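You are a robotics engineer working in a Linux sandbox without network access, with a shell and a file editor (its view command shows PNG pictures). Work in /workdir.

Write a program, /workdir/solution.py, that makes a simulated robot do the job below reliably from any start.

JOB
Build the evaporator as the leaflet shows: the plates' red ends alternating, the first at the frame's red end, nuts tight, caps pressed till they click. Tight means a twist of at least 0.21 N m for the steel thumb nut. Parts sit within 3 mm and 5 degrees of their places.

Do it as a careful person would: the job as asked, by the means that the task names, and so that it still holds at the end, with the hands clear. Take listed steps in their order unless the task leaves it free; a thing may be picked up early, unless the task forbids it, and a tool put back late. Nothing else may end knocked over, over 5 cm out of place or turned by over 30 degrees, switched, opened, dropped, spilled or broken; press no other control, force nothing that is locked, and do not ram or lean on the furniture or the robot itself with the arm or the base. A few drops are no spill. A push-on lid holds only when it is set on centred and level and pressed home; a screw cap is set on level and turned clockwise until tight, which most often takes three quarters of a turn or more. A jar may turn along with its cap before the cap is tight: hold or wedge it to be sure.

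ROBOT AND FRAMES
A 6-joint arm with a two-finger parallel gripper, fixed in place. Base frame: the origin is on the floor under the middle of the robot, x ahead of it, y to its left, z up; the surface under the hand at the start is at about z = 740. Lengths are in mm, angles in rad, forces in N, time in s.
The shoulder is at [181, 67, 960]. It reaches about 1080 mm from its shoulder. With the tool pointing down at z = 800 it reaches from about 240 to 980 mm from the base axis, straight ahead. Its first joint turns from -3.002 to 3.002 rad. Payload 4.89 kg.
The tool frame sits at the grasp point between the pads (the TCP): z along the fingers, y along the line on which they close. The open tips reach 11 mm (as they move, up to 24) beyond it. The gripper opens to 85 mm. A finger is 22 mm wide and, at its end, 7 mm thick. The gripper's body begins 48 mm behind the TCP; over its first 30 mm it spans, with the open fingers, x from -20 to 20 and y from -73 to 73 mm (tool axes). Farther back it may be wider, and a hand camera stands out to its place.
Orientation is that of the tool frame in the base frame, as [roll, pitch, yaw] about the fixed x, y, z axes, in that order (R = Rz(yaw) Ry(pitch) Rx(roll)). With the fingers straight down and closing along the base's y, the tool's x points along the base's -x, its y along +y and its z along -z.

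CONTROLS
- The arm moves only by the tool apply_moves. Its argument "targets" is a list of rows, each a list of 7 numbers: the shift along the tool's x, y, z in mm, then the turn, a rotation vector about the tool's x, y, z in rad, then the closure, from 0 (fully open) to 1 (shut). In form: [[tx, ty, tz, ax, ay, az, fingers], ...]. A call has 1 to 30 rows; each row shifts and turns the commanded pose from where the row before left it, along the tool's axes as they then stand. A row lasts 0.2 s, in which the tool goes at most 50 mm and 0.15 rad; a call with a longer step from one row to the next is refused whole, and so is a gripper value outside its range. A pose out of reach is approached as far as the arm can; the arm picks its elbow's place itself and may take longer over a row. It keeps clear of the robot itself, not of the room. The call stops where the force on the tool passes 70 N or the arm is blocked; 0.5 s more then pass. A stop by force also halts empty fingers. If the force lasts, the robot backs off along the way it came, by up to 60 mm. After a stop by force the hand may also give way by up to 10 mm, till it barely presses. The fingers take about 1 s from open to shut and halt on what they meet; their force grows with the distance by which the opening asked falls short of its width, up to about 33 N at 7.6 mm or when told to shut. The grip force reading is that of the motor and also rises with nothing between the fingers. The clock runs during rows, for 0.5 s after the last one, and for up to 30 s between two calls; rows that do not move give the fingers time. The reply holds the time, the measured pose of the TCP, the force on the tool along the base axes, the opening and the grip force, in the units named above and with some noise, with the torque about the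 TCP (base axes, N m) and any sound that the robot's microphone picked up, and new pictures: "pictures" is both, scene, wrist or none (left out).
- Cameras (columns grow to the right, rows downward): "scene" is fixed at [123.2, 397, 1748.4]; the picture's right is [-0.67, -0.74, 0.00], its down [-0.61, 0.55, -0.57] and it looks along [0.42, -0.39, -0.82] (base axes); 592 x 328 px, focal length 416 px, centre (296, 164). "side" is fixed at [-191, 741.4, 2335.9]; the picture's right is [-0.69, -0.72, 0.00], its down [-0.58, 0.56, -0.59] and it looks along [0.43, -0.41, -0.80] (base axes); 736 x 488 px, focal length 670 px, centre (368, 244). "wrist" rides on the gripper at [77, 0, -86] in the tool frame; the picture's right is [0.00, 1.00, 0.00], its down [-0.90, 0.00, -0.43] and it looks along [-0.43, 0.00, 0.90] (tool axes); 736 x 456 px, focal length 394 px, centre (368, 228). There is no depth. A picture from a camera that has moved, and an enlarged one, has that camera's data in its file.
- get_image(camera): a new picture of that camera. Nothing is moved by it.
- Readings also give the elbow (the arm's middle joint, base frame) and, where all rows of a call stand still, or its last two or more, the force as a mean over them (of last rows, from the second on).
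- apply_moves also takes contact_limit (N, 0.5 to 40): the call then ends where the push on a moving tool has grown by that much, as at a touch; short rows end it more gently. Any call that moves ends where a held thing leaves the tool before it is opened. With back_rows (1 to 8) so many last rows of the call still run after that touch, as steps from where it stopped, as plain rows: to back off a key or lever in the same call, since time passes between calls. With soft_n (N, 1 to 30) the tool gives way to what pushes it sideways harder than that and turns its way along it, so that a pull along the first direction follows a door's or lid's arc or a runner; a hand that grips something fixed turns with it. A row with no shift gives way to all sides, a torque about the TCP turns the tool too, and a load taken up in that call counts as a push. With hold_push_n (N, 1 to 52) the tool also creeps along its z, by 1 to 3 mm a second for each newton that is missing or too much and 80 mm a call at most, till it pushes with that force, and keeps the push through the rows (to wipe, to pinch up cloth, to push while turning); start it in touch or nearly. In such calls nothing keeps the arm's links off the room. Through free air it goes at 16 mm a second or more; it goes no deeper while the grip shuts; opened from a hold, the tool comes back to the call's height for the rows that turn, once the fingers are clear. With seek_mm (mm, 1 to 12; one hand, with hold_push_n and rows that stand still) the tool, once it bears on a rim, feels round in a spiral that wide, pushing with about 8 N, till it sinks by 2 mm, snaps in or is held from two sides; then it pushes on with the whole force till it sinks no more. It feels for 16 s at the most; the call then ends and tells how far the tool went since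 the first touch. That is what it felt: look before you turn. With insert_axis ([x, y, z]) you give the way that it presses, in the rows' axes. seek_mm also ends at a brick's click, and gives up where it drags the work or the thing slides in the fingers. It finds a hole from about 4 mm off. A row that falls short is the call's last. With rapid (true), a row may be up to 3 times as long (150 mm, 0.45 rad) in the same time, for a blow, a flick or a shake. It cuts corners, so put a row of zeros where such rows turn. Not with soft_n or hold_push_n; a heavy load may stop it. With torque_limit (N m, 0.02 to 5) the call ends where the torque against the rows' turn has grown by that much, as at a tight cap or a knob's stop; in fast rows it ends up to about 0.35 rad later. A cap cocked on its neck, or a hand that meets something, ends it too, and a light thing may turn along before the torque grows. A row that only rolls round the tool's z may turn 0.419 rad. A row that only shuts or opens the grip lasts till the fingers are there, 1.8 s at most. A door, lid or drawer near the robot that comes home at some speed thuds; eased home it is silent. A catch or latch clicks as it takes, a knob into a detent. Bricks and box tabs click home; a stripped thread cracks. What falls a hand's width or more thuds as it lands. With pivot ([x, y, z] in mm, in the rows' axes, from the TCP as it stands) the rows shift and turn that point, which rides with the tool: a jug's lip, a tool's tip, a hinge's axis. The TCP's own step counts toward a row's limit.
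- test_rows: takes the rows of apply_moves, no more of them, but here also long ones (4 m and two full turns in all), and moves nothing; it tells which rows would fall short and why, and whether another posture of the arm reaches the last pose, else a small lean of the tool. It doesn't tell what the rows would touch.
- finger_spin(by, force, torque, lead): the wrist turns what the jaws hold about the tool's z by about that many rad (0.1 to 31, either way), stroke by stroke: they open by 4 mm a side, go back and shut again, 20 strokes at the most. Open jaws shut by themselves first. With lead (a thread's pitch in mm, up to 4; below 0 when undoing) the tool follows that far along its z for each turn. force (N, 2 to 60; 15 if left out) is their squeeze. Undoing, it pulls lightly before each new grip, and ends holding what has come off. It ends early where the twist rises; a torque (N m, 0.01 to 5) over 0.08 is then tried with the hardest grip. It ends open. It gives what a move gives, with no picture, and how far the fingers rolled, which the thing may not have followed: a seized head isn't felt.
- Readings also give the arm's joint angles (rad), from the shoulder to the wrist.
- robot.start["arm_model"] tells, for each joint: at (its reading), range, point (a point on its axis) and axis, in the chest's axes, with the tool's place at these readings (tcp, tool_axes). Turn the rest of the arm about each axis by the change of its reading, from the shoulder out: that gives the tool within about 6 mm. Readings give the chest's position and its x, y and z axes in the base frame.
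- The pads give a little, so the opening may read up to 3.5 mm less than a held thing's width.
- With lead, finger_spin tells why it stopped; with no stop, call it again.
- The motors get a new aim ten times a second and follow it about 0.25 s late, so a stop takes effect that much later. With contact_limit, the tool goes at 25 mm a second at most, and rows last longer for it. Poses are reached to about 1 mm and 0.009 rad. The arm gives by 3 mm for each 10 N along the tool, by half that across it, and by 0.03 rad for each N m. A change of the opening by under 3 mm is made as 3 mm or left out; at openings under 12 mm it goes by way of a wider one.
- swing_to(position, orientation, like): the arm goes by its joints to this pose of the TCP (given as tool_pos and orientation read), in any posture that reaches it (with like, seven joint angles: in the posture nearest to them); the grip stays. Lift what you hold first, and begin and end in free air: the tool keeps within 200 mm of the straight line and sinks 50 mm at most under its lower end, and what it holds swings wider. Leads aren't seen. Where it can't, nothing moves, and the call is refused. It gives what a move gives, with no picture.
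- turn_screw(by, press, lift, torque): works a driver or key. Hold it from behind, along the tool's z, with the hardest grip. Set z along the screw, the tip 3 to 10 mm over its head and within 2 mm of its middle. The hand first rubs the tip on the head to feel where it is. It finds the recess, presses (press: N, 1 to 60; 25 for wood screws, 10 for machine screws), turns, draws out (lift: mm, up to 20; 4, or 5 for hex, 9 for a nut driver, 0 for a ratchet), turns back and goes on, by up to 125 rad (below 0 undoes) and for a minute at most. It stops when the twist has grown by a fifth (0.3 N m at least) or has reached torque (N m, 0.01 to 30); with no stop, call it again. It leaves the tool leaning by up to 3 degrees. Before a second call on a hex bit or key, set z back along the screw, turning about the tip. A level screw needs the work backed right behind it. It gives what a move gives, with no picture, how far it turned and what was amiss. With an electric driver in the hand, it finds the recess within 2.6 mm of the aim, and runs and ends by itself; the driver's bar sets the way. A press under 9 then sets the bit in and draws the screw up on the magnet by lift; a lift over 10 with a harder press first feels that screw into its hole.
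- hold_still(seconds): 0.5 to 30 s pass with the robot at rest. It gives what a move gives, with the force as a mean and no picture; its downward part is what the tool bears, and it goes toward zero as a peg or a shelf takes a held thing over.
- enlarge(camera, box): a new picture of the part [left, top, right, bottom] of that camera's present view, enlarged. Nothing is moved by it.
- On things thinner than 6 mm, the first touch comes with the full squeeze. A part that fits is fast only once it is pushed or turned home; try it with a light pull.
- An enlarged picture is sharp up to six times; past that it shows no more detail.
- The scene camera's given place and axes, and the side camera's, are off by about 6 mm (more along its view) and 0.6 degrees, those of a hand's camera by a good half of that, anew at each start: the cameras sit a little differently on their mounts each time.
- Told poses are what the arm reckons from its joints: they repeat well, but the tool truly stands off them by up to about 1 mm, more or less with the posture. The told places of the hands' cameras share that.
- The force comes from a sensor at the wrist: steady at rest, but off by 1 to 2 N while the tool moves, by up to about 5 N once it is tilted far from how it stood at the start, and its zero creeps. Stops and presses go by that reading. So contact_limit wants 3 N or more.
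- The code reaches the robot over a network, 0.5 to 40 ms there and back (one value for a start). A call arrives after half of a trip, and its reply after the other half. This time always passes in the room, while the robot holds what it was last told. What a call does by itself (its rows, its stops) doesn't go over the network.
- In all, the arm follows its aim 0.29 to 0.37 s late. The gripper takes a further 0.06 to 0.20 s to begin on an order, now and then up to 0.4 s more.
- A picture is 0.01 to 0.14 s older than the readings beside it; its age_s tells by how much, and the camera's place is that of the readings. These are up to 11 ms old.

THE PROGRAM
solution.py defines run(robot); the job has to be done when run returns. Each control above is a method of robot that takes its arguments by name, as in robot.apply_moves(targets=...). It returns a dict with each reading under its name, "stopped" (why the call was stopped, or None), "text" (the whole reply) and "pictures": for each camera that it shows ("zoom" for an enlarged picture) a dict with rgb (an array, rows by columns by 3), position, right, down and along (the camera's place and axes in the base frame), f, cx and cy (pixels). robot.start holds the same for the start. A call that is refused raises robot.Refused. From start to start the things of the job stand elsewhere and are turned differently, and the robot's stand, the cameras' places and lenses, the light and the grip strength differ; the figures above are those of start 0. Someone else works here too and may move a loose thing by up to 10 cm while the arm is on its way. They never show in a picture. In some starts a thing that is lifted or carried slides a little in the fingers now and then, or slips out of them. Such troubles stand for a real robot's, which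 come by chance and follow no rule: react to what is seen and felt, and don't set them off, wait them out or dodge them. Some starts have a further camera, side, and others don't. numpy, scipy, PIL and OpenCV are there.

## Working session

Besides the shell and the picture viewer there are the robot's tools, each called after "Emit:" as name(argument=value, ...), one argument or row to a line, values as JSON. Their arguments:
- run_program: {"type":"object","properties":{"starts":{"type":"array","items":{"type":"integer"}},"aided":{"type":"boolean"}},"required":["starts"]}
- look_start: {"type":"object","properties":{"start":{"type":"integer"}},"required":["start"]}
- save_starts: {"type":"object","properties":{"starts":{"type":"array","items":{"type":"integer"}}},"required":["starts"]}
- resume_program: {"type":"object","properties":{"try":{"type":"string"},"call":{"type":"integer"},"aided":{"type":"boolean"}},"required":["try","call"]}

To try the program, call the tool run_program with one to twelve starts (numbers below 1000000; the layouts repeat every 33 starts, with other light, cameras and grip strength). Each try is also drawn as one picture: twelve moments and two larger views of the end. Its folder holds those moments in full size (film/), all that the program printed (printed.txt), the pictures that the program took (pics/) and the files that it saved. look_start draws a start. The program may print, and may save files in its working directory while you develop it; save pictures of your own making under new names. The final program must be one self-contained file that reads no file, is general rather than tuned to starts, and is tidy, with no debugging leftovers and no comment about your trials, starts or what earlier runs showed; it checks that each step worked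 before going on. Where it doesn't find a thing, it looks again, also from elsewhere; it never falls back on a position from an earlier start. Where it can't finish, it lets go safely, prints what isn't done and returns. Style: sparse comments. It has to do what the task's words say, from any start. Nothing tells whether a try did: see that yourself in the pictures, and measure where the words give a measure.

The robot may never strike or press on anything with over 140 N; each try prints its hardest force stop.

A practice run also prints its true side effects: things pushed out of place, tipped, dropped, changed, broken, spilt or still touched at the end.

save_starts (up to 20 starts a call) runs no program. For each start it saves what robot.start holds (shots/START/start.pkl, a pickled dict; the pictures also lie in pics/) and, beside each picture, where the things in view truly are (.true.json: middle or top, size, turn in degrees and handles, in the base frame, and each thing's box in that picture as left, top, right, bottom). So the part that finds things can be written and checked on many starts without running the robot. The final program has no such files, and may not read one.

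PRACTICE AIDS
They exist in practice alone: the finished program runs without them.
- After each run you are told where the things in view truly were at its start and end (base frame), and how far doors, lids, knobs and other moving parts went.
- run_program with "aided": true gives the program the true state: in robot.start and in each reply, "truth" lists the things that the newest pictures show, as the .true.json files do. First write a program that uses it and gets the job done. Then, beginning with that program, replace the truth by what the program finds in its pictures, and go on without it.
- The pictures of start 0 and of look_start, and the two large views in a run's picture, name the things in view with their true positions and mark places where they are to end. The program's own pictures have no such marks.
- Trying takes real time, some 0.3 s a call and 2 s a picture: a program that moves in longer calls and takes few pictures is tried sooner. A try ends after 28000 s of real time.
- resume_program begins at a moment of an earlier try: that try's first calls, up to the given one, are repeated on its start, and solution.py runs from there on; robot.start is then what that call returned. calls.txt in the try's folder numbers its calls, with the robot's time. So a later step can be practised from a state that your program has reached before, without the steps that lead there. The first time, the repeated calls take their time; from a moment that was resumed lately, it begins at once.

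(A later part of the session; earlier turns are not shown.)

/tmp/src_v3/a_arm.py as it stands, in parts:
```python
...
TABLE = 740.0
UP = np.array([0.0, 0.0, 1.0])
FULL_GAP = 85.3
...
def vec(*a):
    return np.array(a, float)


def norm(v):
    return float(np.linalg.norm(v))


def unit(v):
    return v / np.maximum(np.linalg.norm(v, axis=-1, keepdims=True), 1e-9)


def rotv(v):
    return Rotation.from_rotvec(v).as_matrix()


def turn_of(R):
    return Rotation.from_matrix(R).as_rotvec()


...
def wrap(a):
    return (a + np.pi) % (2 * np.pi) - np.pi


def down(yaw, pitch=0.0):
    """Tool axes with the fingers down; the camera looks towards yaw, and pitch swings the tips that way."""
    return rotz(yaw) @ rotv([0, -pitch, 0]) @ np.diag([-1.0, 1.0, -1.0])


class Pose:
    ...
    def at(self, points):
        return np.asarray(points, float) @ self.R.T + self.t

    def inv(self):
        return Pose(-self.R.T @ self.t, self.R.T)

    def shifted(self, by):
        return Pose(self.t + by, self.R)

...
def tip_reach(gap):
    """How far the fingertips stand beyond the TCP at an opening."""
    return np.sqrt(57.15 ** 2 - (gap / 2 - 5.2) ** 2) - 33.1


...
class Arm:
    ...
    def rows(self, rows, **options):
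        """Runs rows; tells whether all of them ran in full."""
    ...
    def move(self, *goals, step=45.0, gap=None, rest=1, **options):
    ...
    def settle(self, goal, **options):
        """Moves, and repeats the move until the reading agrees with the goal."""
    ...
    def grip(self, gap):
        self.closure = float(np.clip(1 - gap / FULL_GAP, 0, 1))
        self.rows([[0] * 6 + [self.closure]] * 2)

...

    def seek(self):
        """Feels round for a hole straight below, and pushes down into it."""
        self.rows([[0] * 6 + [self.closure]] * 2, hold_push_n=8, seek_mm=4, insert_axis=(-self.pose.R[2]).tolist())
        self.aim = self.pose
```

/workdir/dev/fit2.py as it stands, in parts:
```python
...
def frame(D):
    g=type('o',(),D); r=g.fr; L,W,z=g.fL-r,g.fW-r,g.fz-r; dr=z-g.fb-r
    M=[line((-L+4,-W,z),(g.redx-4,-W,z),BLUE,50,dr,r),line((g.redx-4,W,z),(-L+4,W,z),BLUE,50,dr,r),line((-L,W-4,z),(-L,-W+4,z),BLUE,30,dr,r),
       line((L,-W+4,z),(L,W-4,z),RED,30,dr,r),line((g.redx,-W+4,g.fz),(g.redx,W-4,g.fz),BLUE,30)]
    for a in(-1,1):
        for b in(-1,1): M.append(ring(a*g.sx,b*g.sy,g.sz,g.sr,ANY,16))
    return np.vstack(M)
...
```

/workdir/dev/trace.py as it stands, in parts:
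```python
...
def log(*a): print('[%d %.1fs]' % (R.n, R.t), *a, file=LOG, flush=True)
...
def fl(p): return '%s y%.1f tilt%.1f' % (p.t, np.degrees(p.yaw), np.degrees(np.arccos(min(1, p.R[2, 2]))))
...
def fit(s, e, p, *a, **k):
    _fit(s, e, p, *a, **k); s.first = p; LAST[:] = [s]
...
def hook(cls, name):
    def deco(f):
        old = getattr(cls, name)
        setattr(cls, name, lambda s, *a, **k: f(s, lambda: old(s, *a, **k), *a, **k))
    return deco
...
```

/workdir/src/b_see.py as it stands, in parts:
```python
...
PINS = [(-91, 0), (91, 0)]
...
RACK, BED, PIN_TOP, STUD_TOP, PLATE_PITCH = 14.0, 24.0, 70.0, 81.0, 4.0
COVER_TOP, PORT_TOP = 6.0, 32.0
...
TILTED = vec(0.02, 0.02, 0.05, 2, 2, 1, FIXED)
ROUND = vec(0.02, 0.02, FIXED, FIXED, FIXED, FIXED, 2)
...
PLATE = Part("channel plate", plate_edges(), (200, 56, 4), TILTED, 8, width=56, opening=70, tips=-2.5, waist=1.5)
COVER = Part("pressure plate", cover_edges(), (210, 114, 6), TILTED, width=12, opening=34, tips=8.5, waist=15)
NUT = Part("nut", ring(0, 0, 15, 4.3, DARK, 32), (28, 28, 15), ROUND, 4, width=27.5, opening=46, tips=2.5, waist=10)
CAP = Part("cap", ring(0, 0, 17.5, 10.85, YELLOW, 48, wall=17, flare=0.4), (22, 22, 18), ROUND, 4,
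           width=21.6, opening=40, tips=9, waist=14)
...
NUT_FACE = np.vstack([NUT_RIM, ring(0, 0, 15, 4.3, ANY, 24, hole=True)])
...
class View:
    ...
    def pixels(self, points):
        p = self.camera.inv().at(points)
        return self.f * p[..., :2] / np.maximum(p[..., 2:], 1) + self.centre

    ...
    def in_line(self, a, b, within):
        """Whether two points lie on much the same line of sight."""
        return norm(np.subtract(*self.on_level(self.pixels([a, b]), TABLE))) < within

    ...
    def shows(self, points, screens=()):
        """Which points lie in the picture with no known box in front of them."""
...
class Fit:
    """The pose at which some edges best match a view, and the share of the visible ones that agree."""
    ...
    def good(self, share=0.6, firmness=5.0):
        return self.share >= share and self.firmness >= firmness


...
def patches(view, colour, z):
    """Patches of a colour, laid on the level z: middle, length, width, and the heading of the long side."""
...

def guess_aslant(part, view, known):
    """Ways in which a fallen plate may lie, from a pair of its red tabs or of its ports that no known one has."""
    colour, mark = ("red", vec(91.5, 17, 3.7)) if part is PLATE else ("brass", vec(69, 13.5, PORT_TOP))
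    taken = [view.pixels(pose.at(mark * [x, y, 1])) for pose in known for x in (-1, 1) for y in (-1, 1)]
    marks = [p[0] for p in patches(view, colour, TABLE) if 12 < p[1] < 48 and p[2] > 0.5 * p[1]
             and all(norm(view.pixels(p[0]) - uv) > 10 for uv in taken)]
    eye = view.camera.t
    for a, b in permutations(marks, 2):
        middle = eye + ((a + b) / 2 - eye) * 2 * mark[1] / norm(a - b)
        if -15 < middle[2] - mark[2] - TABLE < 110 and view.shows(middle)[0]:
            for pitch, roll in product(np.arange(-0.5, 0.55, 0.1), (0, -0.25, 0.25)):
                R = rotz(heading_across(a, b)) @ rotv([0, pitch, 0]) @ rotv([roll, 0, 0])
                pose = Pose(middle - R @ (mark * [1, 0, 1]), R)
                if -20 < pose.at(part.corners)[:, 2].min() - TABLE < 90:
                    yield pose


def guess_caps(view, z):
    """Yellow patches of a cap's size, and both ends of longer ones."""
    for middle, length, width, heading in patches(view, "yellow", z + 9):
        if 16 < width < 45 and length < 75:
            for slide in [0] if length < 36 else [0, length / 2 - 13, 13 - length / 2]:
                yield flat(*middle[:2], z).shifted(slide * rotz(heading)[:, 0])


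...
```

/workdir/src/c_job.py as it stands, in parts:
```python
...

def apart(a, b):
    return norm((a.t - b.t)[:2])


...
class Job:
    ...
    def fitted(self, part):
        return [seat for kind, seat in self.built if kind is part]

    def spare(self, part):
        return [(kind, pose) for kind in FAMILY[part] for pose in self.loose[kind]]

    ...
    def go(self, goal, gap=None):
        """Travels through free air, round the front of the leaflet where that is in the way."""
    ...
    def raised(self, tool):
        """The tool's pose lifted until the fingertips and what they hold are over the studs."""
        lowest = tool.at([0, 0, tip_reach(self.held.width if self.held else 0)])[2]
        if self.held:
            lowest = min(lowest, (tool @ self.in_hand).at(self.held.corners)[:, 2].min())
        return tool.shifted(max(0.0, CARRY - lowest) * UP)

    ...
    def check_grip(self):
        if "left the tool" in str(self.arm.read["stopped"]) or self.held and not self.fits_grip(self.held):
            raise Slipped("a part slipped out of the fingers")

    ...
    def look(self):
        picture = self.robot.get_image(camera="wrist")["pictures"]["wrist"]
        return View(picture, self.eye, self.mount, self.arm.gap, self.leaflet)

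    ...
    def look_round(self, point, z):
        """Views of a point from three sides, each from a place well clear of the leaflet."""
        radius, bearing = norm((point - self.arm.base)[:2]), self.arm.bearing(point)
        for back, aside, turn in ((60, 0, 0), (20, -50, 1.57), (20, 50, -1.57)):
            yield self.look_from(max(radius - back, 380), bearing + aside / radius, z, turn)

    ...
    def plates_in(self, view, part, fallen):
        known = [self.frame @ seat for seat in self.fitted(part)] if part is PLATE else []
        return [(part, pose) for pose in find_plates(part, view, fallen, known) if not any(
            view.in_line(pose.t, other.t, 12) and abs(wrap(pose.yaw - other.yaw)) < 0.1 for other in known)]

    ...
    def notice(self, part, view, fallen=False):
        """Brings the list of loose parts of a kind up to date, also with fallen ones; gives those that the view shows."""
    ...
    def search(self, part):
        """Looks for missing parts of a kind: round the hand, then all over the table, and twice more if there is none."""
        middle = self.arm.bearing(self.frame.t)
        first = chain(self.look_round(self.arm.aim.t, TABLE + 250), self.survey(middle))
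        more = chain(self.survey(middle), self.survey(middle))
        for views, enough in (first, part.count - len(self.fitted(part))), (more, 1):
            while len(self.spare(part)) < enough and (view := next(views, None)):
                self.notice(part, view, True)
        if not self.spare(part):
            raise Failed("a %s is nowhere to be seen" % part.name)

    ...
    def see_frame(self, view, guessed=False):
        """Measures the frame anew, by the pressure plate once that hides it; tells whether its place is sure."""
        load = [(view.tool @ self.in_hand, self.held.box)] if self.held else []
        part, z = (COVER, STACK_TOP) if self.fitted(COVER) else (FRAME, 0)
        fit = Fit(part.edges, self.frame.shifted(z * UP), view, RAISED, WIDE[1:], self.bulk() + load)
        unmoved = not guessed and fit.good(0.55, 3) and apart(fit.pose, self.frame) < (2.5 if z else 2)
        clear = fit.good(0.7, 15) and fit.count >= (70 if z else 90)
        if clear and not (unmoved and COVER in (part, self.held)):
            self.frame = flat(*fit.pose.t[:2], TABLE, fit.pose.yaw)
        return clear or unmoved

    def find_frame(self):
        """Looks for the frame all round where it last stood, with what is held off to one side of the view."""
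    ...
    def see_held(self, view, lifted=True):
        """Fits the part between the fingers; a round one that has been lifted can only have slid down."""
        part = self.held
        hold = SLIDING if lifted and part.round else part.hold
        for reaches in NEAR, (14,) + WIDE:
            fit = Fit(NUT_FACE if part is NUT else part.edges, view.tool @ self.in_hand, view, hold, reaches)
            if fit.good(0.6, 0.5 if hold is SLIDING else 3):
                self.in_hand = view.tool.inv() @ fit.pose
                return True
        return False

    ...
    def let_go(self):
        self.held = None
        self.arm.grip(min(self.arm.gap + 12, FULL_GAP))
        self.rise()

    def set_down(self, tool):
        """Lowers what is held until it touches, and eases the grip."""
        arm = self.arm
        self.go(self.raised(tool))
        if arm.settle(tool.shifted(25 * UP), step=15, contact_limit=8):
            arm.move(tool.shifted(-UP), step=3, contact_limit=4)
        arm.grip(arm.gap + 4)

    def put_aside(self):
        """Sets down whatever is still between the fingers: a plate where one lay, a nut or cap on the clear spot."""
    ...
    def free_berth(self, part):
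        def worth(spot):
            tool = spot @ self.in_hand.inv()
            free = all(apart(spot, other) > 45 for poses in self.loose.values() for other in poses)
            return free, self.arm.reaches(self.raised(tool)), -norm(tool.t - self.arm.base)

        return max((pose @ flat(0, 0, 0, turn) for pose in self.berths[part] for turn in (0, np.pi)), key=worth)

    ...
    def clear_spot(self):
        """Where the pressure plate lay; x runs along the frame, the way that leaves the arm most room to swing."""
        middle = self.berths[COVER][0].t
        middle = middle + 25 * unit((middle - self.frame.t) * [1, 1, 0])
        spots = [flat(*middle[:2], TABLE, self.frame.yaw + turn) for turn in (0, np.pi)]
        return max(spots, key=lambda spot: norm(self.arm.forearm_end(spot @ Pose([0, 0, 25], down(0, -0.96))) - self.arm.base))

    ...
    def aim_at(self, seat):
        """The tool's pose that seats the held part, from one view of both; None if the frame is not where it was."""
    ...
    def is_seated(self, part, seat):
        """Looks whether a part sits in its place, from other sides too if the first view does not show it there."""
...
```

```bash
cd /workdir && sed -n 330,700p src/c_job.py; cat mk.py; cat dev/trace.py; cat dev/x3.py; cat dev/lib.py
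```

```text
                    self.stand_up(part)
                else:
                    self.see_held(self.look())
                    self.put_aside()
        raise Failed("no %s could be picked up" % part.name)

    def take(self, part, pose, grip):
        """One try at picking up the part that was seen at a pose."""
        arm, least = self.arm, 0.75 if part in (PLATE, COVER) else 0.6
        self.forget(part, pose)
        self.go(self.raised(pose @ grip), part.opening)
        view = self.look()
        seen = self.notice(part, view, self.lost_at is not None)
        tries = [(p, NEAR) for p in seen + [pose] if apart(p, pose) < part.span] + [(pose, WIDE)]
        fits = [fit for fit in (Fit(part.edges, p, view, part.hold, reaches) for p, reaches in tries) if fit.good(least)]
        grip = fits and self.choose_grip(part, fits[0].pose)
        if not grip:
            return False
        pose = fits[0].pose
        for kind in NUT, CAP:
            if kind not in FAMILY[part]:
                self.notice(kind, view)
        self.forget(part, pose)
        self.go(self.raised(pose @ grip))
        for up, options in ((32, {}), (0, dict(step=4, contact_limit=6))):
            tool = (pose @ grip).shifted(up * UP)
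            arrived = arm.settle(tool, **options) or norm(arm.pose.t - tool.t) < 2.5
            view = self.look()
            fit = Fit(part.edges, pose, view, part.hold)
            if not arrived or not fit.good(least - 0.15, 4) or apart(fit.pose, pose) > (6 if up else 2.5):
                break
            pose = fit.pose
        else:
            arm.grip(0)
            if self.fits_grip(part):
                self.held, self.in_hand = part, arm.pose.inv() @ pose
                self.awry = upside_down(part, pose, view) if part.round else abs(grip.t[0]) > 8
                self.see_held(self.look(), lifted=False)
                if part is PLATE:
                    self.ease_off()
                self.rise()
                return True
            arm.grip(part.opening)
        self.missed.append(arm.aim)
        self.rise()
        return False

    def ease_off(self):
        """Shifts and turns the plate just gripped away from studs and pins that it would rub on as it rises."""
        plate = self.arm.aim @ self.in_hand
        posts = self.frame.at([(x, y, plate.t[2] - TABLE) for x, y in STUDS + PINS])

        def gaps(pose):
            return (np.abs(pose.inv().at(posts)) - PLATE.box[1])[:, :2].max(1)

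        beside = gaps(plate) > 1
        if np.any(gaps(plate)[beside] < 8):
            eased = (plate @ flat(0, y, 0, turn) for y in (0, -3, 3) for turn in (0, -0.06, 0.06))
            self.arm.move(max(eased, key=lambda pose: gaps(pose)[beside].min()).shifted(2 * UP) @ self.in_hand.inv())

    def let_go(self):
        self.held = None
        self.arm.grip(min(self.arm.gap + 12, FULL_GAP))
        self.rise()

    def set_down(self, tool):
        """Lowers what is held until it touches, and eases the grip."""
        arm = self.arm
        self.go(self.raised(tool))
        if arm.settle(tool.shifted(25 * UP), step=15, contact_limit=8):
            arm.move(tool.shifted(-UP), step=3, contact_limit=4)
        arm.grip(arm.gap + 4)

    def put_aside(self):
        """Sets down whatever is still between the fingers: a plate where one lay, a nut or cap on the clear spot."""
        arm, part, self.held = self.arm, self.held, None
        arm.grip(0)
        with suppress(Slipped):
            if arm.gap > 4 and part in self.berths:
                self.rise()
                self.loose[part].append(spot := self.free_berth(part))
                self.set_down(spot @ self.in_hand.inv())
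            elif arm.gap > 4:
                self.rise()
                self.set_down(self.clear_spot() @ Pose([0, 0, 2 + tip_reach(arm.gap)], down(0)))
        self.let_go()
        self.lost_at = arm.aim.t

    def free_berth(self, part):
        def worth(spot):
            tool = spot @ self.in_hand.inv()
            free = all(apart(spot, other) > 45 for poses in self.loose.values() for other in poses)
            return free, self.arm.reaches(self.raised(tool)), -norm(tool.t - self.arm.base)

        return max((pose @ flat(0, 0, 0, turn) for pose in self.berths[part] for turn in (0, np.pi)), key=worth)

    # ---- righting a fallen nut or cap

    def clear_spot(self):
        """Where the pressure plate lay; x runs along the frame, the way that leaves the arm most room to swing."""
        middle = self.berths[COVER][0].t
        middle = middle + 25 * unit((middle - self.frame.t) * [1, 1, 0])
        spots = [flat(*middle[:2], TABLE, self.frame.yaw + turn) for turn in (0, np.pi)]
        return max(spots, key=lambda spot: norm(self.arm.forearm_end(spot @ Pose([0, 0, 25], down(0, -0.96))) - self.arm.base))

    def tip_over(self, part, spot, lying):
        """Gives the part on a spot a quarter turn: grips it from one side and sets it down from the other.
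        The pads' corners stay just off the table both times."""
        def hand(x, z, pitch):
            R = down(0, pitch)
            return spot @ Pose(vec(x, 0, z) - R[:, 2] * tip_reach(part.width), R)

        arm = self.arm
        along, up = (part.height / 2, part.width / 2) if lying else (part.width / 2, part.height / 2)
        first, last = hand(7.3 - along, 10, -0.96), hand(up - 10, 7.3, 0.61)
        arm.move(hand(0, 16, 0), hand(7.3 - along, 16, -0.5), first.shifted(6 * UP), gap=part.opening)
        arm.settle(first, step=3, contact_limit=6)
        arm.grip(0)
        if self.fits_grip(part):
            arm.move(first.shifted(25 * UP), last.shifted(25 * UP), step=15)
        if self.fits_grip(part):
            arm.settle(last.shifted(6 * UP))
            arm.move(last.shifted(-UP), step=1.5, contact_limit=4)
        tipped = self.fits_grip(part)
        arm.grip(part.width + 4)
        arm.grip(part.opening)
        return tipped

    def stand_up(self, part):
        """Takes the fallen nut or cap that is held to the clear spot, and there tips it onto an end."""
        spot, lying = self.clear_spot(), self.held is not part
        seat = self.choose_turn(self.frame.inv() @ spot @ flat(0, 0, 0, np.pi / 2))
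        self.set_down(self.frame @ seat @ self.in_hand.inv())
        self.let_go()
        self.go(self.raised(Pose(spot.t, down(spot.yaw))), part.opening)
        if lying or self.tip_over(part, spot, False):
            self.tip_over(part, spot, True)
        self.rise()
        self.lost_at = spot.t
        self.loose[part].append(spot)

    # ---- putting in place

    def choose_turn(self, seat):
        """The seat, turned as far as the held part allows to where the hand has most room."""
        part = self.held
        turns = np.arange(0, 6.28, np.pi / 18) if part.round else [0] if part is PLATE else [0, np.pi]
        boxes = self.leaflet + [(pose, (low, high)) for pose, (low, high) in self.bulk() + self.studs()
                                if norm((low + high)[:2] / 2 - seat.t[:2]) > 5 or high[0] - low[0] > 40]

        def worth(turned):
            tool = self.frame @ turned @ self.in_hand.inv()
            room = self.room(tool, part.width + 12, boxes) if self.arm.reaches(tool.shifted(60 * UP)) else -100
            return min(room, 8) - 0.5 * abs(self.arm.roll(tool))

        return max((seat @ flat(0, 0, 0, turn) for turn in turns), key=worth)

    def aim_at(self, seat):
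        """The tool's pose that seats the held part, from one view of both; None if the frame is not where it was."""
        part, turned = self.held, self.choose_turn(seat)
        tool = self.raised(self.frame @ turned @ self.in_hand.inv())
        if part.round:
            tool = tool.shifted(-50 * unit(tool.R[:, 0] * [1, 1, 0]))
        elif part is COVER:
            tool = tool.shifted(135 * self.frame.R[:, 1] * np.sign(self.frame.R[:, 1] @ (self.arm.base - tool.t)))
        self.go(tool)
        view = self.look()
        if not self.see_held(view) and part.round or part is PLATE and abs(self.in_hand.inv().t[0]) > 13:
            raise Slipped("the part has shifted in the fingers")
        sure = self.see_frame(view)
        target = self.frame @ turned
        if part.round:
            post = self.frame @ flat(*seat.t[:2], 0)
            fit = Fit(STUD_EDGES if part is NUT else PORT_EDGES, post, view, CENTRED)
            if fit.good(0.7) and apart(fit.pose, post) < 3:
                target, sure = target.shifted(fit.pose.t - post.t), True
        return target @ self.in_hand.inv() if sure else None

    def place(self, seat, entry, slack):
        """Lowers the held part from the height `entry` until it rests within `slack` of its seat in the frame."""
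        arm, part = self.arm, self.held
        for _ in range(6):
            tool = self.aim_at(seat)
            if tool is None:
                self.find_frame()
                continue
            self.go(self.raised(tool))
            arm.settle(tool.shifted((entry + 5 - seat.t[2]) * UP), step=10)
            self.check_grip()
            sinks = arm.move(tool.shifted(-2 * UP), step=4, contact_limit=5)
            sinks = sinks and arm.move(tool.shifted(-9 * UP), step=1.5, contact_limit=4)
            self.check_grip()
            if arm.pose.t[2] - tool.t[2] > slack and part is not PLATE:
                arm.seek()
                self.check_grip()
            if not sinks and arm.pose.t[2] - tool.t[2] <= slack:
                return
            self.rise()
        raise Failed("the %s does not go onto its place" % part.name)

    def is_seated(self, part, seat):
        """Looks whether a part sits in its place, from other sides too if the first view does not show it there."""
        edges = NUT_FACE if part is NUT else part.edges
        for view in chain([self.look()], self.look_round(self.frame.at(seat.t), TABLE + 190)):
            self.see_frame(view)
            fit = Fit(edges, self.frame @ seat, view, ROUND if part.round else TILTED)
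            off = (self.frame @ seat).inv() @ fit.pose
            if fit.good() and norm(off.t[:2]) < 2.8 and abs(off.t[2]) < 3 and norm(turn_of(off.R)) < 0.05:
                return True
        return False

    def mount_part(self, part, seat, entry, slack):
        """Fetches a part and puts it in its seat; one that is lost on the way or sits amiss is fetched again."""
        for _ in range(8):
            try:
                self.fetch(part)
                self.place(seat, entry, slack)
                if part is CAP:
                    self.arm.move(self.arm.aim.shifted(-12 * UP), step=1, contact_limit=17)
                self.let_go()
                felt_home = part is NUT
            except Slipped:
                self.put_aside()
                felt_home = False
            self.lost_at = self.arm.aim.t
            self.built.append((part, seat))
            if felt_home or apart(self.arm.aim, self.frame @ seat) < 100 and self.is_seated(part, seat):
                self.lost_at = None
                return
            self.built.pop()
        raise Failed("the %s could not be put in its place" % part.name)

    # ---- the nuts

    def over_nut(self, stud, top):
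        """Brings the open fingers down round a nut on its stud, with the nut's face at about the height `top`."""
        arm = self.arm
        for _ in range(3):
            tool = arm.rolled(self.frame.at([*stud, 135]), -UP, -SWING)
            self.go(tool.shifted(-50 * tool.R[:, 0]), NUT.width + 11)
            view = self.look()
            sure = self.see_frame(view)
            nut = self.frame @ flat(*stud, top - NUT.height)
            fit = Fit(NUT_FACE, nut, view, ROUND)
            if fit.good() and apart(fit.pose, nut) < 3:
                nut = fit.pose
            elif not sure:
                self.find_frame()
                continue
            low = arm.rolled(vec(*nut.t[:2], TABLE + STACK_TOP + COVER_TOP + 3.5 + tip_reach(NUT.width)), -UP, -SWING)
            arm.move(self.raised(low), low.shifted(24 * UP))
            if arm.move(low, step=5, contact_limit=7):
                return low
            self.rise()
        raise Failed("the fingers do not get round a nut")

    def stroke(self, low, snug):
        """Grips the nut, turns it until it is tight, the pads slip on it or the wrist's swing ends, and lets go.
        Gives the twist that the nut stood at once, and the most that it stood."""
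        arm = self.arm
        arm.settle(low)
        zero, at_once, most, now = arm.read["wrist_torque"][2], 0.0, 0.0, 0.0
        arm.grip(0)
        if abs(arm.gap - NUT.width) > 4.5:
            raise Failed("there is no nut on a stud")
        if snug or not arm.twist(2 * SWING, torque_limit=0.15):
            while most < TIGHT and arm.roll(arm.pose) < SWING and (most < HOLDING or now > most - 0.13):
                early = arm.roll(arm.pose) < 0.75 - SWING
                arm.twist(0.08 if early or most > 0.28 else 0.16)
                now = arm.read["wrist_torque"][2] - zero
                most = max(most, now)
                at_once = most if early else at_once
        arm.grip(NUT.width + 11)
        return at_once, most

    def add_nut(self, stud):
        """Sets a nut on a stud and runs it down nearly to the pressure plate."""
        self.mount_part(NUT, flat(*stud, THREAD_START), STUD_TOP, 7)
        low = self.over_nut(stud, THREAD_START + NUT.height)
        for n in range(7):
            if n:
                self.arm.twist(-2 * SWING)
            if self.stroke(low, False)[1] > 0:
                break
        self.rise()

    def tighten(self):
        """Goes round the nuts crosswise until none of them gives any more."""
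        most = dict.fromkeys(STUDS, 0.0)
        for _ in range(14):
            holding = 0
            for stud in STUDS:
                low = self.over_nut(stud, STACK_TOP + COVER_TOP + NUT.height)
                at_once, most[stud] = self.stroke(low, most[stud] > 0.15)
                holding += at_once >= HOLDING
                self.rise()
            if holding == len(STUDS):
                return
        raise Failed("the nuts do not come tight")

    # ---- the caps

    def add_cap(self, port):
        """Presses a cap onto a port; if that gives no click, the shut fingertips press it again."""
        arm = self.arm
        arm.sounds.clear()
        self.mount_part(CAP, flat(*port, CAP_SEAT), STACK_TOP + PORT_TOP, 5)
        if not arm.clicked():
            top = arm.rolled(self.frame.at([*port, CAP_SEAT + CAP.height + tip_reach(0)]), -UP, 0)
            self.go(self.raised(top), 0)
            arm.grip(0)
            arm.move(top.shifted(8 * UP), step=10)
            arm.move(top.shifted(-12 * UP), step=1, contact_limit=26)
            high = arm.pose.t[2] - top.t[2]
            self.rise()
            if not arm.clicked() and abs(high) > 2:
                raise Failed("a cap does not click home")

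    # ---- the whole

    def steps(self):
        plates = [flat(0, 0, BED + k * PLATE_PITCH, k * np.pi) for k in range(PLATE.count)]
        return ([("finding the parts", self.begin)]
                + [("plate %d" % k, partial(self.mount_part, PLATE, seat, STUD_TOP, 6)) for k, seat in enumerate(plates, 1)]
                + [("the pressure plate", partial(self.mount_part, COVER, flat(0, 0, STACK_TOP), STUD_TOP, 4))]
                + [("nut %d" % k, partial(self.add_nut, stud)) for k, stud in enumerate(STUDS, 1)]
                + [("tightening the nuts", self.tighten)]
                + [("cap %d" % k, partial(self.add_cap, port)) for k, port in enumerate(PORTS, 1)])

    def stand_clear(self):
        """Puts back what is still held, and lifts the open hand away."""
        if self.held:
            with suppress(Failed):
                self.put_aside()
        self.let_go()
        self.arm.move(self.arm.pulled_in(self.arm.aim.shifted(50 * UP)))


def run(robot):
    job = Job(robot)
    steps = job.steps()
    try:
        while steps:
            steps[0][1]()
            steps.pop(0)
        print("The evaporator is built.")
    except (Failed, robot.Refused) as reason:
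        print("Stopped: %s. Not done: %s." % (reason, ", ".join(name for name, _ in steps)))
    job.stand_clear()
import sys,glob,base64
src=''.join(open(f).read() for f in sorted(glob.glob('/workdir/src/*.py')))
a=sys.argv[1:]
extra=[x for x in a if x.endswith('.py')]; a=[x for x in a if not x.endswith('.py')]
if a!=['final']:
    st,n=(base64.b64encode(open(f'/workdir/{a[0]}/state_{a[1]}.pkl','rb').read()).decode(),int(a[1])) if a else ('',0)
    src+=f'\nSTATE={st!r}\nFIRST_CALL={n}\n'+open('/workdir/dev/trace.py').read()+''.join(open(x).read() for x in extra)
open('/workdir/solution.py','w').write(src); compile(src,'s','exec'); print(len(src.splitlines()),'lines')


import pickle, base64, traceback
np.set_printoptions(precision=1, suppress=True, linewidth=220, legacy='1.25')
KINDS = [PLATE, COVER, NUT, CAP, LYING_NUT, LYING_CAP]
class TooLong(Exception): pass
class Counted:
    def __init__(s, robot): s.r, s.n, s.start, s.Refused, s.t = robot, FIRST_CALL, robot.start, robot.Refused, 0
    def __getattr__(s, k):
        f = getattr(s.r, k)
        def g(**kw):
            s.n += 1
            if s.n > 1500: raise TooLong
            r = f(**kw); s.t = r.get('time_s', s.t)
            extra = {a: b for a, b in r.items() if 'sound' in a or 'hear' in a or a.startswith('out of') or 'seek' in a}
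            if r.get('stopped') or extra:
                log('   !', {a: b for a, b in kw.items() if a not in ('targets', 'insert_axis')}, r.get('tool_pos'), 'F', r.get('force'), 'gap', r.get('finger_gap'), (r.get('stopped') or '')[:60], extra)
            return r
        return g
LOG = open('log.txt', 'w'); LOOKS = {}; BRIEF = []
def log(*a): print('[%d %.1fs]' % (R.n, R.t), *a, file=LOG, flush=True)
def ps(p): return '%s r%s' % (p.t, np.degrees(turn_of(p.R)))
def fl(p): return '%s y%.1f tilt%.1f' % (p.t, np.degrees(p.yaw), np.degrees(np.arccos(min(1, p.R[2, 2]))))
LAST = []
_fit = Fit.__init__
def fit(s, e, p, *a, **k):
    _fit(s, e, p, *a, **k); s.first = p; LAST[:] = [s]
Fit.__init__ = fit
def lf(): f = LAST[0]; return 'share %.2f n %d firm %.0f z %.1f' % (f.share, f.count, f.firmness, f.pose.t[2])
def lo(): f = LAST[0]; return lf() + ' off %s' % (f.pose.t - f.first.t).round(2).tolist()
def hook(cls, name):
    def deco(f):
        old = getattr(cls, name)
        setattr(cls, name, lambda s, *a, **k: f(s, lambda: old(s, *a, **k), *a, **k))
    return deco
def pack(j):
    P = lambda p: (p.t, p.R)
    return dict(base=j.arm.base, eye=P(j.eye), mount=j.mount, frame=P(j.frame or j.eye), leaflet=[(P(p), b) for p, b in j.leaflet], racks=[(P(p), b) for p, b in j.racks],
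                loose=[[P(p) for p in j.loose[k]] for k in KINDS], built=[(KINDS.index(k), P(p)) for k, p in j.built], step=getattr(j, 'step', 0), berths=[[P(p) for p in j.berths.get(k, [])] for k in KINDS[:2]])
def unpack(j, d):
    P = lambda p: Pose(*p); j.eye = P(d['eye'])
    j.mount, j.frame, j.leaflet, j.racks = d['mount'], P(d['frame']), [(P(p), b) for p, b in d['leaflet']], [(P(p), b) for p, b in d['racks']]
    j.loose = {k: [P(p) for p in L] for k, L in zip(KINDS, d['loose'] + [[], []])}; j.built = [(KINDS[k], P(p)) for k, p in d['built']]
    j.surveys = 1; j.berths = {k: [P(p) for p in L] for k, L in zip(KINDS, d['berths'])} if 'berths' in d else {PLATE: [], COVER: [Pose(d['clearing'])]}
    return d.get('step') or len(j.built) + 1
@hook(Job, 'steps')
def _(s, f):
    def wrapped(i, name, g):
        def h():
            s.step = i; pickle.dump(pack(s), open('state_%d.pkl' % R.n, 'wb')); log('STEP', name); g()
        return name, h
    first = unpack(s, pickle.loads(base64.b64decode(STATE))) if STATE else 0
    return [wrapped(i, *x) for i, x in enumerate(f())][first:LAST_STEP]
LAST_STEP = None
@hook(Job, 'begin')
def _(s, f):
    f(); log('BEGIN mount', s.mount[:3], np.degrees(s.mount[3:]).round(2).tolist(), 'frame', fl(s.frame), 'leaflet', len(s.leaflet), [len(s.loose[k]) for k in KINDS])
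    for k in KINDS[2:4]: log('  ', k.name, [(*p.t[:2].round().astype(int).tolist(), int(norm((p.t - s.arm.base)[:2]))) for p in s.loose[k]])
@hook(Job, 'search')
def _(s, f, part):
    n = R.n
    try: f()
    finally:
        if R.n > n: log('SEARCHED', part.name, R.n - n, [(k.name, fl(p)) for k, p in s.spare(part)]); BRIEF.append('search %s@%d+%d' % (part.name[:5], n, R.n - n))
@hook(Job, 'find_frame')
def _(s, f, *a): log('FIND FRAME'); BRIEF.append('findframe@%d' % R.n); return f()
@hook(Job, 'see_frame')
def _(s, f, *a):
    old = s.frame; r = f(); d = old.inv() @ s.frame
    log('   frame', r, lo(), 'moved', d.t[:2].round(2).tolist(), round(np.degrees(d.yaw), 2)); return r
@hook(Job, 'see_held')
def _(s, f, *a, **k):
    old = s.in_hand; r = f(); d = old.inv() @ s.in_hand
    log('   held', r, lf(), 'moved', d.t.round(2).tolist(), np.degrees(turn_of(d.R)), 'gap', s.arm.gap); return r
@hook(Job, 'take')
def _(s, f, part, pose, grip):
    log(' take', part.name, fl(pose)); r = f()
    if not r: BRIEF.append('miss %s@%d' % (part.name[:5], R.n))
    log(' take ->', r, lf(), 'gap', s.arm.gap, 'lean %.2f roll %.2f' % (np.arccos(min(1, -s.arm.pose.R[2, 2])), s.arm.roll(s.arm.pose))); return r
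@hook(Job, 'stand_up')
def _(s, f, part): log('STAND UP', s.held.name); BRIEF.append('standup %s@%d' % (s.held.name, R.n)); f()
@hook(Job, 'tip_over')
def _(s, f, *a): r = f(); log('  tip', a[2], r); return r
@hook(Job, 'put_aside')
def _(s, f):
    f(); log('PUT ASIDE at', s.arm.pose.t)
    if s.arm.gap > 20: BRIEF.append('aside@%d' % R.n)
@hook(Job, 'aim_at')
def _(s, f, *a):
    s.tool = r = f(); s.aims += 1
    if s.held.round: log('   post', lo())
    return r
@hook(Job, 'place')
def _(s, f, *a):
    s.aims = 0; f(); log(' placed: over by', s.arm.pose.t - s.tool.t, 'F', s.arm.force)
    if s.aims > 1: BRIEF.append('aims%d@%d' % (s.aims, R.n))
@hook(Arm, 'seek')
def _(s, f): BRIEF.append('seek@%d' % R.n); f()
@hook(Job, 'is_seated')
def _(s, f, part, seat):
    n = R.n; r = f(); log(' seated', r, lf(), ps((s.frame @ seat).inv() @ LAST[0].pose))
    if R.n > n + 1: BRIEF.append('seated %s@%d' % (r, R.n))
    return r
@hook(Job, 'over_nut')
def _(s, f, *a):
    r = f(); log('   over', a[0], lo()); return r
@hook(Job, 'check_grip')
def _(s, f):
    try: f()
    except Slipped: nm = s.held.name if s.held else 'none'; log('SLIPPED', nm, 'gap', s.arm.gap, s.arm.pose.t); BRIEF.append('slip %s@%d' % (nm[:5], R.n)); raise
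TW = []; FS = []
@hook(Arm, 'twist')
def _(s, f, a, **k):
    r = f()
    if a > 0: TW.append(round(s.read['wrist_torque'][2], 2)); FS.append(norm(s.force[:2]))
    return r
@hook(Job, 'stroke')
def _(s, f, *a):
    TW.clear(); FS.clear(); r = f(); log('   stroke', np.round(r, 2).tolist(), 'to %.2f' % s.arm.roll(s.arm.pose), TW, 'F %.1f' % max(FS)); return r
@hook(Job, 'add_cap')
def _(s, f, *a):
    try: f()
    finally: log(' sounds', s.arm.sounds)
@hook(Job, 'look')
def _(s, f):
    v = f(); LOOKS[R.n] = dict(pack(s), gap=s.arm.gap, held=s.held and (KINDS.index(s.held), s.in_hand.t, s.in_hand.R)); return v
_run = run
def run(robot):
    global R
    R = Counted(robot)
    if STATE: R.start = dict(R.start, pictures=dict(wrist=dict(position=[0, 0, 0], right=[1, 0, 0], down=[0, 1, 0], along=[0, 0, 1]), scene=None))
    try: _run(R)
    except Exception: log(traceback.format_exc()); print(traceback.format_exc()[-300:])
    log('END'); print(R.n, *BRIEF); pickle.dump(LOOKS, open('looks.pkl', 'wb'))

# plates and cover are let go at a random moment of their carry
LAST_STEP = 10
DROP = dict(armed=False, rng=None)
@hook(Job, 'mount_part')
def _(s, f, part, *a):
    DROP['rng'] = DROP['rng'] or np.random.default_rng(int(abs(s.frame.t[0]) * 100))
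    DROP['armed'] = True; f()
@hook(Job, 'aim_at')
def _(s, f, *a):
    DROP['now'], DROP['armed'] = DROP['armed'], False
    return f()
_rows = Arm.rows
def rows(s, rows, **o):
    if DROP.get('now'):
        DROP['now'] = False
        n = len(rows); k = int(DROP['rng'].uniform(0.1, 1) * min(n, 29))
        r = [list(x) for x in rows[:k + 2]]
        for x in r[k:]: x[6] = 0.1
        _rows(s, r); log('DROPPED row', k, 'of', n, s.pose.t); BRIEF.append('|drop@%d' % R.n)
        s.grip(0); s.aim = s.pose
        return False
    return _rows(s, rows, **o)
Arm.rows = rows
import sys,pickle,glob,time,os
for _f in sorted(glob.glob('/workdir/src/*.py')): exec(compile(open(_f).read(),_f,'exec'))
np.set_printoptions(precision=2,suppress=True,linewidth=200,legacy='1.25')
_f0=Fit.__init__
def _f1(s,edges,*a,**k): _f0(s,edges,*a,**k); s.edges=edges
Fit.__init__=_f1
def tool(r): return Pose(r['tool_pos'],Rotation.from_euler('xyz',r['orientation']).as_matrix())
def mk(e,i=0,mount=np.zeros(6),white=None):
    r,L=e; return View(L[i],tool(r).inv()@camera_of(L[i]),mount,r['finger_gap'],[])
NAMES={FRAME:'frame',PLATE:'channel',COVER:'pressure',NUT:'nut',CAP:'cap'}
CAL=pickle.load(open('/workdir/dev/cal14.pkl','rb'))
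def draw(v,fit,reach=1.5,sc=2,screens=(),im=None):
    if im is None: im=cv2.resize(np.clip(v.rgb[:,:,::-1]*150,0,255).astype(np.uint8),None,fx=sc,fy=sc,interpolation=cv2.INTER_CUBIC)
    if fit is None: return im
    P,n,found,shown,pix=v.match(fit.edges,fit.pose,reach,screens); r=(n*(P-v.camera.t)).sum(1)
    for p,f,s,e in zip(v.pixels(P),found,shown,r):
        if np.abs(p).max()<5000: cv2.circle(im,(int((p[0]+.5)*sc*4),int((p[1]+.5)*sc*4)),5,(255,0,255) if not s else (0,0,255) if not f else (0,255,0) if abs(e)<max(.45,.7*pix) else (0,200,255),-1,cv2.LINE_AA,2)
    return im
def sheet(I,n=2,name='/workdir/m1.png',size=None):
    I=[cv2.resize(i,size or I[0].shape[1::-1],interpolation=cv2.INTER_AREA) for i in I]; I+=[I[0]*0]*(-len(I)%n)
    cv2.imwrite(name,np.vstack([np.hstack(I[i:i+n]) for i in range(0,len(I),n)]))

import json
from pics import picfile
KINDS=[PLATE,COVER,NUT,CAP,LYING_NUT,LYING_CAP]
class _A(Arm):
    def __init__(s): s.base=vec(181,67,960)
def replay(r,n):
    """job state and view at a call"""
    f,n=picfile(r,n); d=pickle.load(open(f'/workdir/runs/{r}/looks.pkl','rb'))[n]
    p=json.load(open(f[:-3]+'json')); p['rgb']=cv2.imread(f)[:,:,::-1]
    j=Job.__new__(Job); P=lambda p:Pose(*p); j.arm=_A()
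    if 'base' in d: j.arm.base=d['base']
    j.eye,j.mount,j.frame,j.leaflet,j.racks=P(d['eye']),d['mount'],P(d['frame']),[(P(p),b) for p,b in d['leaflet']],[(P(p),b) for p,b in d['racks']]
    j.loose={k:[P(p) for p in L] for k,L in zip(KINDS,d['loose']+[[],[]])}; j.built=[(KINDS[k],P(p)) for k,p in d['built']]
    j.missed=[]; j.berths={k:[P(p) for p in L] for k,L in zip(KINDS,d.get('berths',[]))}
    j.held,j.in_hand=(KINDS[d['held'][0]],Pose(*d['held'][1:])) if d['held'] else (None,None)
    return j,View(p,j.eye,j.mount,d['gap'],j.leaflet)
```

```bash
cd /workdir && cp -r src /tmp/src_v4 && python - <<'E'
import re
p='src/b_see.py'; s=open(p).read()
old=s[s.index('def guess_aslant'):s.index('def guess_caps')]
new='''def guess_aslant(part, view, known):
    """Ways in which a fallen plate may lie, from a pair of its red tabs or of its ports that no known one has."""
    colour, mark = ("red", vec(91.5, 17, 3.7)) if part is PLATE else ("brass", vec(69, 13.5, PORT_TOP))
    taken = [view.pixels(pose.at(mark * [x, y, 1])) for pose in known for x in (-1, 1) for y in (-1, 1)]
    eye, span = view.camera.t, 2 * mark[1]
    rays = [p[0] - eye for p in patches(view, colour, TABLE) if 12 < p[1] < 48 and p[2] > 0.35 * p[1]
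            and all(norm(view.pixels(p[0]) - uv) > 10 for uv in taken)]
    for (a, b), roll in product(permutations(rays, 2), np.arange(-0.9, 1, 0.3)):
        rise = b * span * np.sin(roll) / b[2]
        depth = max(np.roots([(b - a) @ (b - a), 2 * (b - a) @ rise, rise @ rise - span ** 2]).real)
        middle, y = eye + (depth * (a + b) + rise) / 2, unit(depth * (b - a) + rise)
        if -15 < middle[2] - mark[2] - TABLE < 110 and view.shows(middle)[0]:
            x = unit(np.cross(y, UP))
            for pitch in np.arange(-0.5, 0.55, 0.1):
                R = np.column_stack([x, y, np.cross(x, y)]) @ rotv([0, pitch, 0])
                pose = Pose(middle - R @ (mark * [1, 0, 1]), R)
                if -20 < pose.at(part.corners)[:, 2].min() - TABLE < 90:
                    yield pose


'''
s=s.replace(old,new); open(p,'w').write(s)

p='src/c_job.py'; s=open(p).read()
def rep(a,b):
    global s
    assert s.count(a)==1,(s.count(a),a); s=s.replace(a,b)
rep('''def apart(a, b):
    return norm((a.t - b.t)[:2])
''','''def squared(part, in_hand):
    """A plate's pose in the tool's axes, set square to the pads and midway between them, as they hold it."""
    x = in_hand.R[:, 0]
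    R = rotv(np.cross(x, unit(x * [1, 0, 1]))) @ in_hand.R
    return Pose(in_hand.at(part.waist * UP) * [1, 0, 1] - part.waist * R[:, 2], R)


def apart(a, b):
    return norm((a.t - b.t)[:2])
''')
rep('''                self.in_hand = view.tool.inv() @ fit.pose
                return True
''','''                seen = view.tool.inv() @ fit.pose
                self.in_hand = seen if part.round or part.count == 0 else squared(part, seen)
                return True
''')
s=s.replace('seen if part.round or part.count == 0 else squared(part, seen)','squared(part, seen) if part in (PLATE, COVER) else seen')
rep('''            view.in_line(pose.t, other.t, 12) and abs(wrap(pose.yaw - other.yaw)) < 0.1 for other in known)]''',
    '''            view.in_line(pose.t, other.t, 12) and norm(turn_of(pose.R.T @ other.R)) < 0.13 for other in known)]''')
rep('''        for views, enough in (first, part.count - len(self.fitted(part))), (more, 1):
            while len(self.spare(part)) < enough and (view := next(views, None)):
                self.notice(part, view, True)
''','''        for views, enough in (first, part.count - len(self.fitted(part))), (more, 1):
            while len(self.spare(part)) < enough and (view := next(views, None)):
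                self.notice(part, view, views is more or self.lost_at is not None)
''')
rep("if clear and not (unmoved and COVER in (part, self.held)):","if clear and not (unmoved and (self.held or part is COVER)):")
rep('''        """The tool's pose that seats the held part, from one view of both; None if the frame is not where it was."""''',
    '''        """The tool's pose that seats the held part, from one view of both, and whether that showed the frame."""''')
rep('''        if part.round:
            tool = tool.shifted(-50 * unit(tool.R[:, 0] * [1, 1, 0]))
        elif part is COVER:
            tool = tool.shifted(135 * self.frame.R[:, 1] * np.sign(self.frame.R[:, 1] @ (self.arm.base - tool.t)))
        self.go(tool)
''','''        along, across, _ = self.frame.R.T
        if part.round:
            aside = -50 * unit(tool.R[:, 0] * [1, 1, 0])
        elif part is COVER:
            aside = 135 * across * np.sign(across @ (self.arm.base - tool.t))
        else:
            aside = along * np.clip(along @ (self.arm.aim.t - tool.t), -170, 170)
        self.go(tool.shifted(aside))
''')
rep("        return target @ self.in_hand.inv() if sure else None\n","        return target @ self.in_hand.inv(), sure\n")
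rep('''        for _ in range(6):
            tool = self.aim_at(seat)
            if tool is None:
                self.find_frame()
                continue
            self.go(self.raised(tool))
            arm.settle(tool.shifted((entry + 5 - seat.t[2]) * UP), step=10)
            self.check_grip()
''','''        for n, nudge in enumerate((0, 0.9, -0.9, 0, 0, 1.6, -1.6)):
            tool, sure = self.aim_at(seat)
            if not sure and (part is not PLATE or n == 3):
                self.find_frame()
                continue
            tool = tool.shifted(nudge * (part is PLATE) * self.frame.R[:, 1])
            over = tool.shifted((entry + 5 - seat.t[2]) * UP)
            arm.move(self.raised(tool), tool.shifted((STUD_TOP + 10 - seat.t[2]) * UP), over, step=30)
            self.check_grip()
            arm.settle(over)
            self.check_grip()
''')
rep("partial(self.mount_part, PLATE, seat, STUD_TOP, 6)","partial(self.mount_part, PLATE, seat, PIN_TOP, 6)")
open(p,'w').write(s)
E
sed -n '/^\[75[0-9]/,/^\[79[0-9]/p' runs/023_start17/log.txt | cut -c1-220 | head -50; ls runs/023_start17/state_* | tr '\n' ' '; sed -n 750,775p runs/023_start17/calls.txt | cut -c1-150
```

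```text
[756 1126.0s]    held True share 1.00 n 21 firm 4 z 739.9 moved [0.74, -0.7, -0.0] [ 0.  0. -0.] gap 21.2
[757 1127.9s]  take -> True share 1.00 n 21 firm 4 z 739.9 gap 21.2 lean 0.00 roll 0.01
[759 1131.5s]    held False share 0.00 n 0 firm 0 z 849.3 moved [0.0, 0.0, 0.0] [0. 0. 0.] gap 19.1
[768 1150.3s] PUT ASIDE at [ 400.5 -409.2  874.3]
[778 1170.4s]    ! {} [326.7, -298.0, 1059.2] F [0.5, 0.3, 0.9] gap 85.0  {'heard': 'thud'}
[780 1172.8s]    ! {} [522.9, -277.9, 1059.7] F [0.1, 0.0, 0.7] gap 85.0  {'heard': 'thud, thud, thud'}
[795 1190.9s] SEARCHED cap 27 [('cap', '[ 317. -912.  740.] y-0.0 tilt0.0'), ('cap', '[  89.2 -784.4  740. ] y-0.0 tilt0.0')]
runs/023_start17/state_0.pkl runs/023_start17/state_118.pkl runs/023_start17/state_141.pkl runs/023_start17/state_162.pkl runs/023_start17/state_183.pkl runs/023_start17/state_203.pkl runs/023_start17/state_227.pkl runs/023_start17/state_287.pkl runs/023_start17/state_31.pkl runs/023_start17/state_346.pkl runs/023_start17/state_411.pkl runs/023_start17/state_475.pkl runs/023_start17/state_58.pkl runs/023_start17/state_726.pkl runs/023_start17/state_747.pkl runs/023_start17/state_76.pkl runs/023_start17/state_814.pkl runs/023_start17/state_865.pkl runs/023_start17/state_95.pkl 750 1120.3 s apply_moves
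751 1121.6 s apply_moves
752 1121.6 s get_image
753 1124.3 s apply_moves
754 1124.3 s get_image
755 1126.0 s apply_moves
756 1126.0 s get_image
757 1127.9 s apply_moves
758 1131.5 s apply_moves
759 1131.5 s get_image
760 1133.5 s apply_moves
761 1134.5 s apply_moves
762 1137.6 s apply_moves
763 1141.7 s apply_moves
764 1142.7 s apply_moves
765 1145.4 s apply_moves
766 1147.2 s apply_moves
767 1148.5 s apply_moves
768 1150.3 s apply_moves
769 1153.4 s apply_moves
770 1153.4 s get_image
771 1157.0 s apply_moves
772 1157.0 s get_image
773 1162.7 s apply_moves
774 1162.7 s get_image
775 1166.4 s apply_moves
```

```bash
cd /workdir && python - <<'E'
p='src/c_job.py'; s=open(p).read()
def rep(a,b):
    global s
    assert s.count(a)==1,(s.count(a),a); s=s.replace(a,b)
old=s[s.index('    def put_aside(self):'):s.index('    def free_berth')]
rep(old,'''    def put_aside(self):
        """Sets down whatever is still between the fingers: a plate where one lay, a nut or cap on the clear spot."""
        arm, part, self.held = self.arm, self.held, None
        for n in range(4):
            arm.grip(0)
            if arm.gap < 4:
                break
            with suppress(Slipped):
                self.rise()
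                if part in self.berths:
                    self.loose[part].append(spot := self.free_berth(part))
                    self.set_down(spot @ self.in_hand.inv())
                else:
                    self.set_down(self.clear_spot() @ Pose([0, 0, 2 + tip_reach(arm.gap)], down(0)))
                    arm.grip(FULL_GAP)
                    arm.shake(20 * n)
            self.let_go()
        self.lost_at = arm.aim.t

''')
rep('''            self.lost_at = self.arm.aim.t
            self.built.append((part, seat))
            if felt_home or apart(self.arm.aim, self.frame @ seat) < 100 and self.is_seated(part, seat):
                self.lost_at = None
                return
            self.built.pop()
''','''            self.lost_at = self.arm.aim.t
            near = apart(self.arm.aim, self.frame @ seat) < 100
            if felt_home or near and (self.is_seated(part, seat) or part is PLATE and self.push_home(seat)):
                self.built.append((part, seat))
                self.lost_at = None
                return
''')
old=s[s.index('    def is_seated'):s.index('    def mount_part')]
rep(old,'''    def is_seated(self, part, seat):
        """Looks whether a part sits in its place, from other sides too if the first view does not show it there."""
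        def shows_it(view):
            self.see_frame(view)
            fit = Fit(NUT_FACE if part is NUT else part.edges, self.frame @ seat, view, ROUND if part.round else TILTED)
            off = (self.frame @ seat).inv() @ fit.pose
            return fit.good() and norm(off.t[:2]) < 2.8 and abs(off.t[2]) < 3 and norm(turn_of(off.R)) < 0.05

        self.built.append((part, seat))
        seated = shows_it(self.look()) or any(map(shows_it, self.look_round(self.frame.at(seat.t), TABLE + 190)))
        self.built.pop()
        return seated

    def push_home(self, seat):
        """Pushes down a plate that hangs on the pins, as one does that was lost there and shows nowhere else."""
        def on_pins(pose):
            x, y, _ = (self.frame.inv() @ pose).at([(*pin, 0) for pin in PINS]).T
            return abs(x.sum()) < 20 and np.abs(y).max() < 8

        for view in self.look_round(self.frame.t, TABLE + 250):
            self.notice(PLATE, view, True)
        others = [pose for pose in self.loose[PLATE] if not on_pins(pose)]
        if len(others + self.fitted(PLATE)) >= PLATE.count:
            return False
        self.loose[PLATE] = others
        tips = self.frame.at(seat.t) + (PLATE.height + tip_reach(37)) * UP
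        tool = min((Pose(tips, down(self.frame.yaw + turn)) for turn in (0, np.pi)), key=lambda p: abs(self.arm.roll(p)))
        self.go(self.raised(tool), 37)
        self.arm.move(tool, step=3, contact_limit=8)
        self.rise()
        return self.is_seated(PLATE, seat)

''')
open(p,'w').write(s)
p='src/a_arm.py'; s=open(p).read()
rep('''    def seek(self):''','''    def shake(self, swing):
        self.rows([[swing * s, 0, 0, 0, 0, 0, self.closure] for s in (1, 0, -2, 0, 2, 0, -1, 0)], rapid=True)

    def seek(self):''')
open(p,'w').write(s)
p='dev/trace.py'; s=open(p).read()
rep('''@hook(Job, 'over_nut')''','''@hook(Job, 'push_home')
def _(s, f, *a):
    log('PUSH?'); r = f(); log('PUSH ->', r, [fl(s.frame.inv() @ p) for p in s.loose[PLATE] if apart(p, s.frame) < 150]); BRIEF.append('push %s@%d' % (r, R.n)); return r
@hook(Job, 'over_nut')''')
open(p,'w').write(s)
E
cat > dev/x4.py <<'E'

@hook(Job, 'steps')
def _(s, f):
    st = f()
    def pre():
        s.held = CAP; s.in_hand = Pose([0,0,0]); s.put_aside(); log('gap', s.arm.gap)
    return [('pre', pre)] + st
E
python mk.py runs/023_start17 747 dev/x4.py; python dev/pics.py 023_start17:759,770,772,774
```

```text
1531 lines
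```

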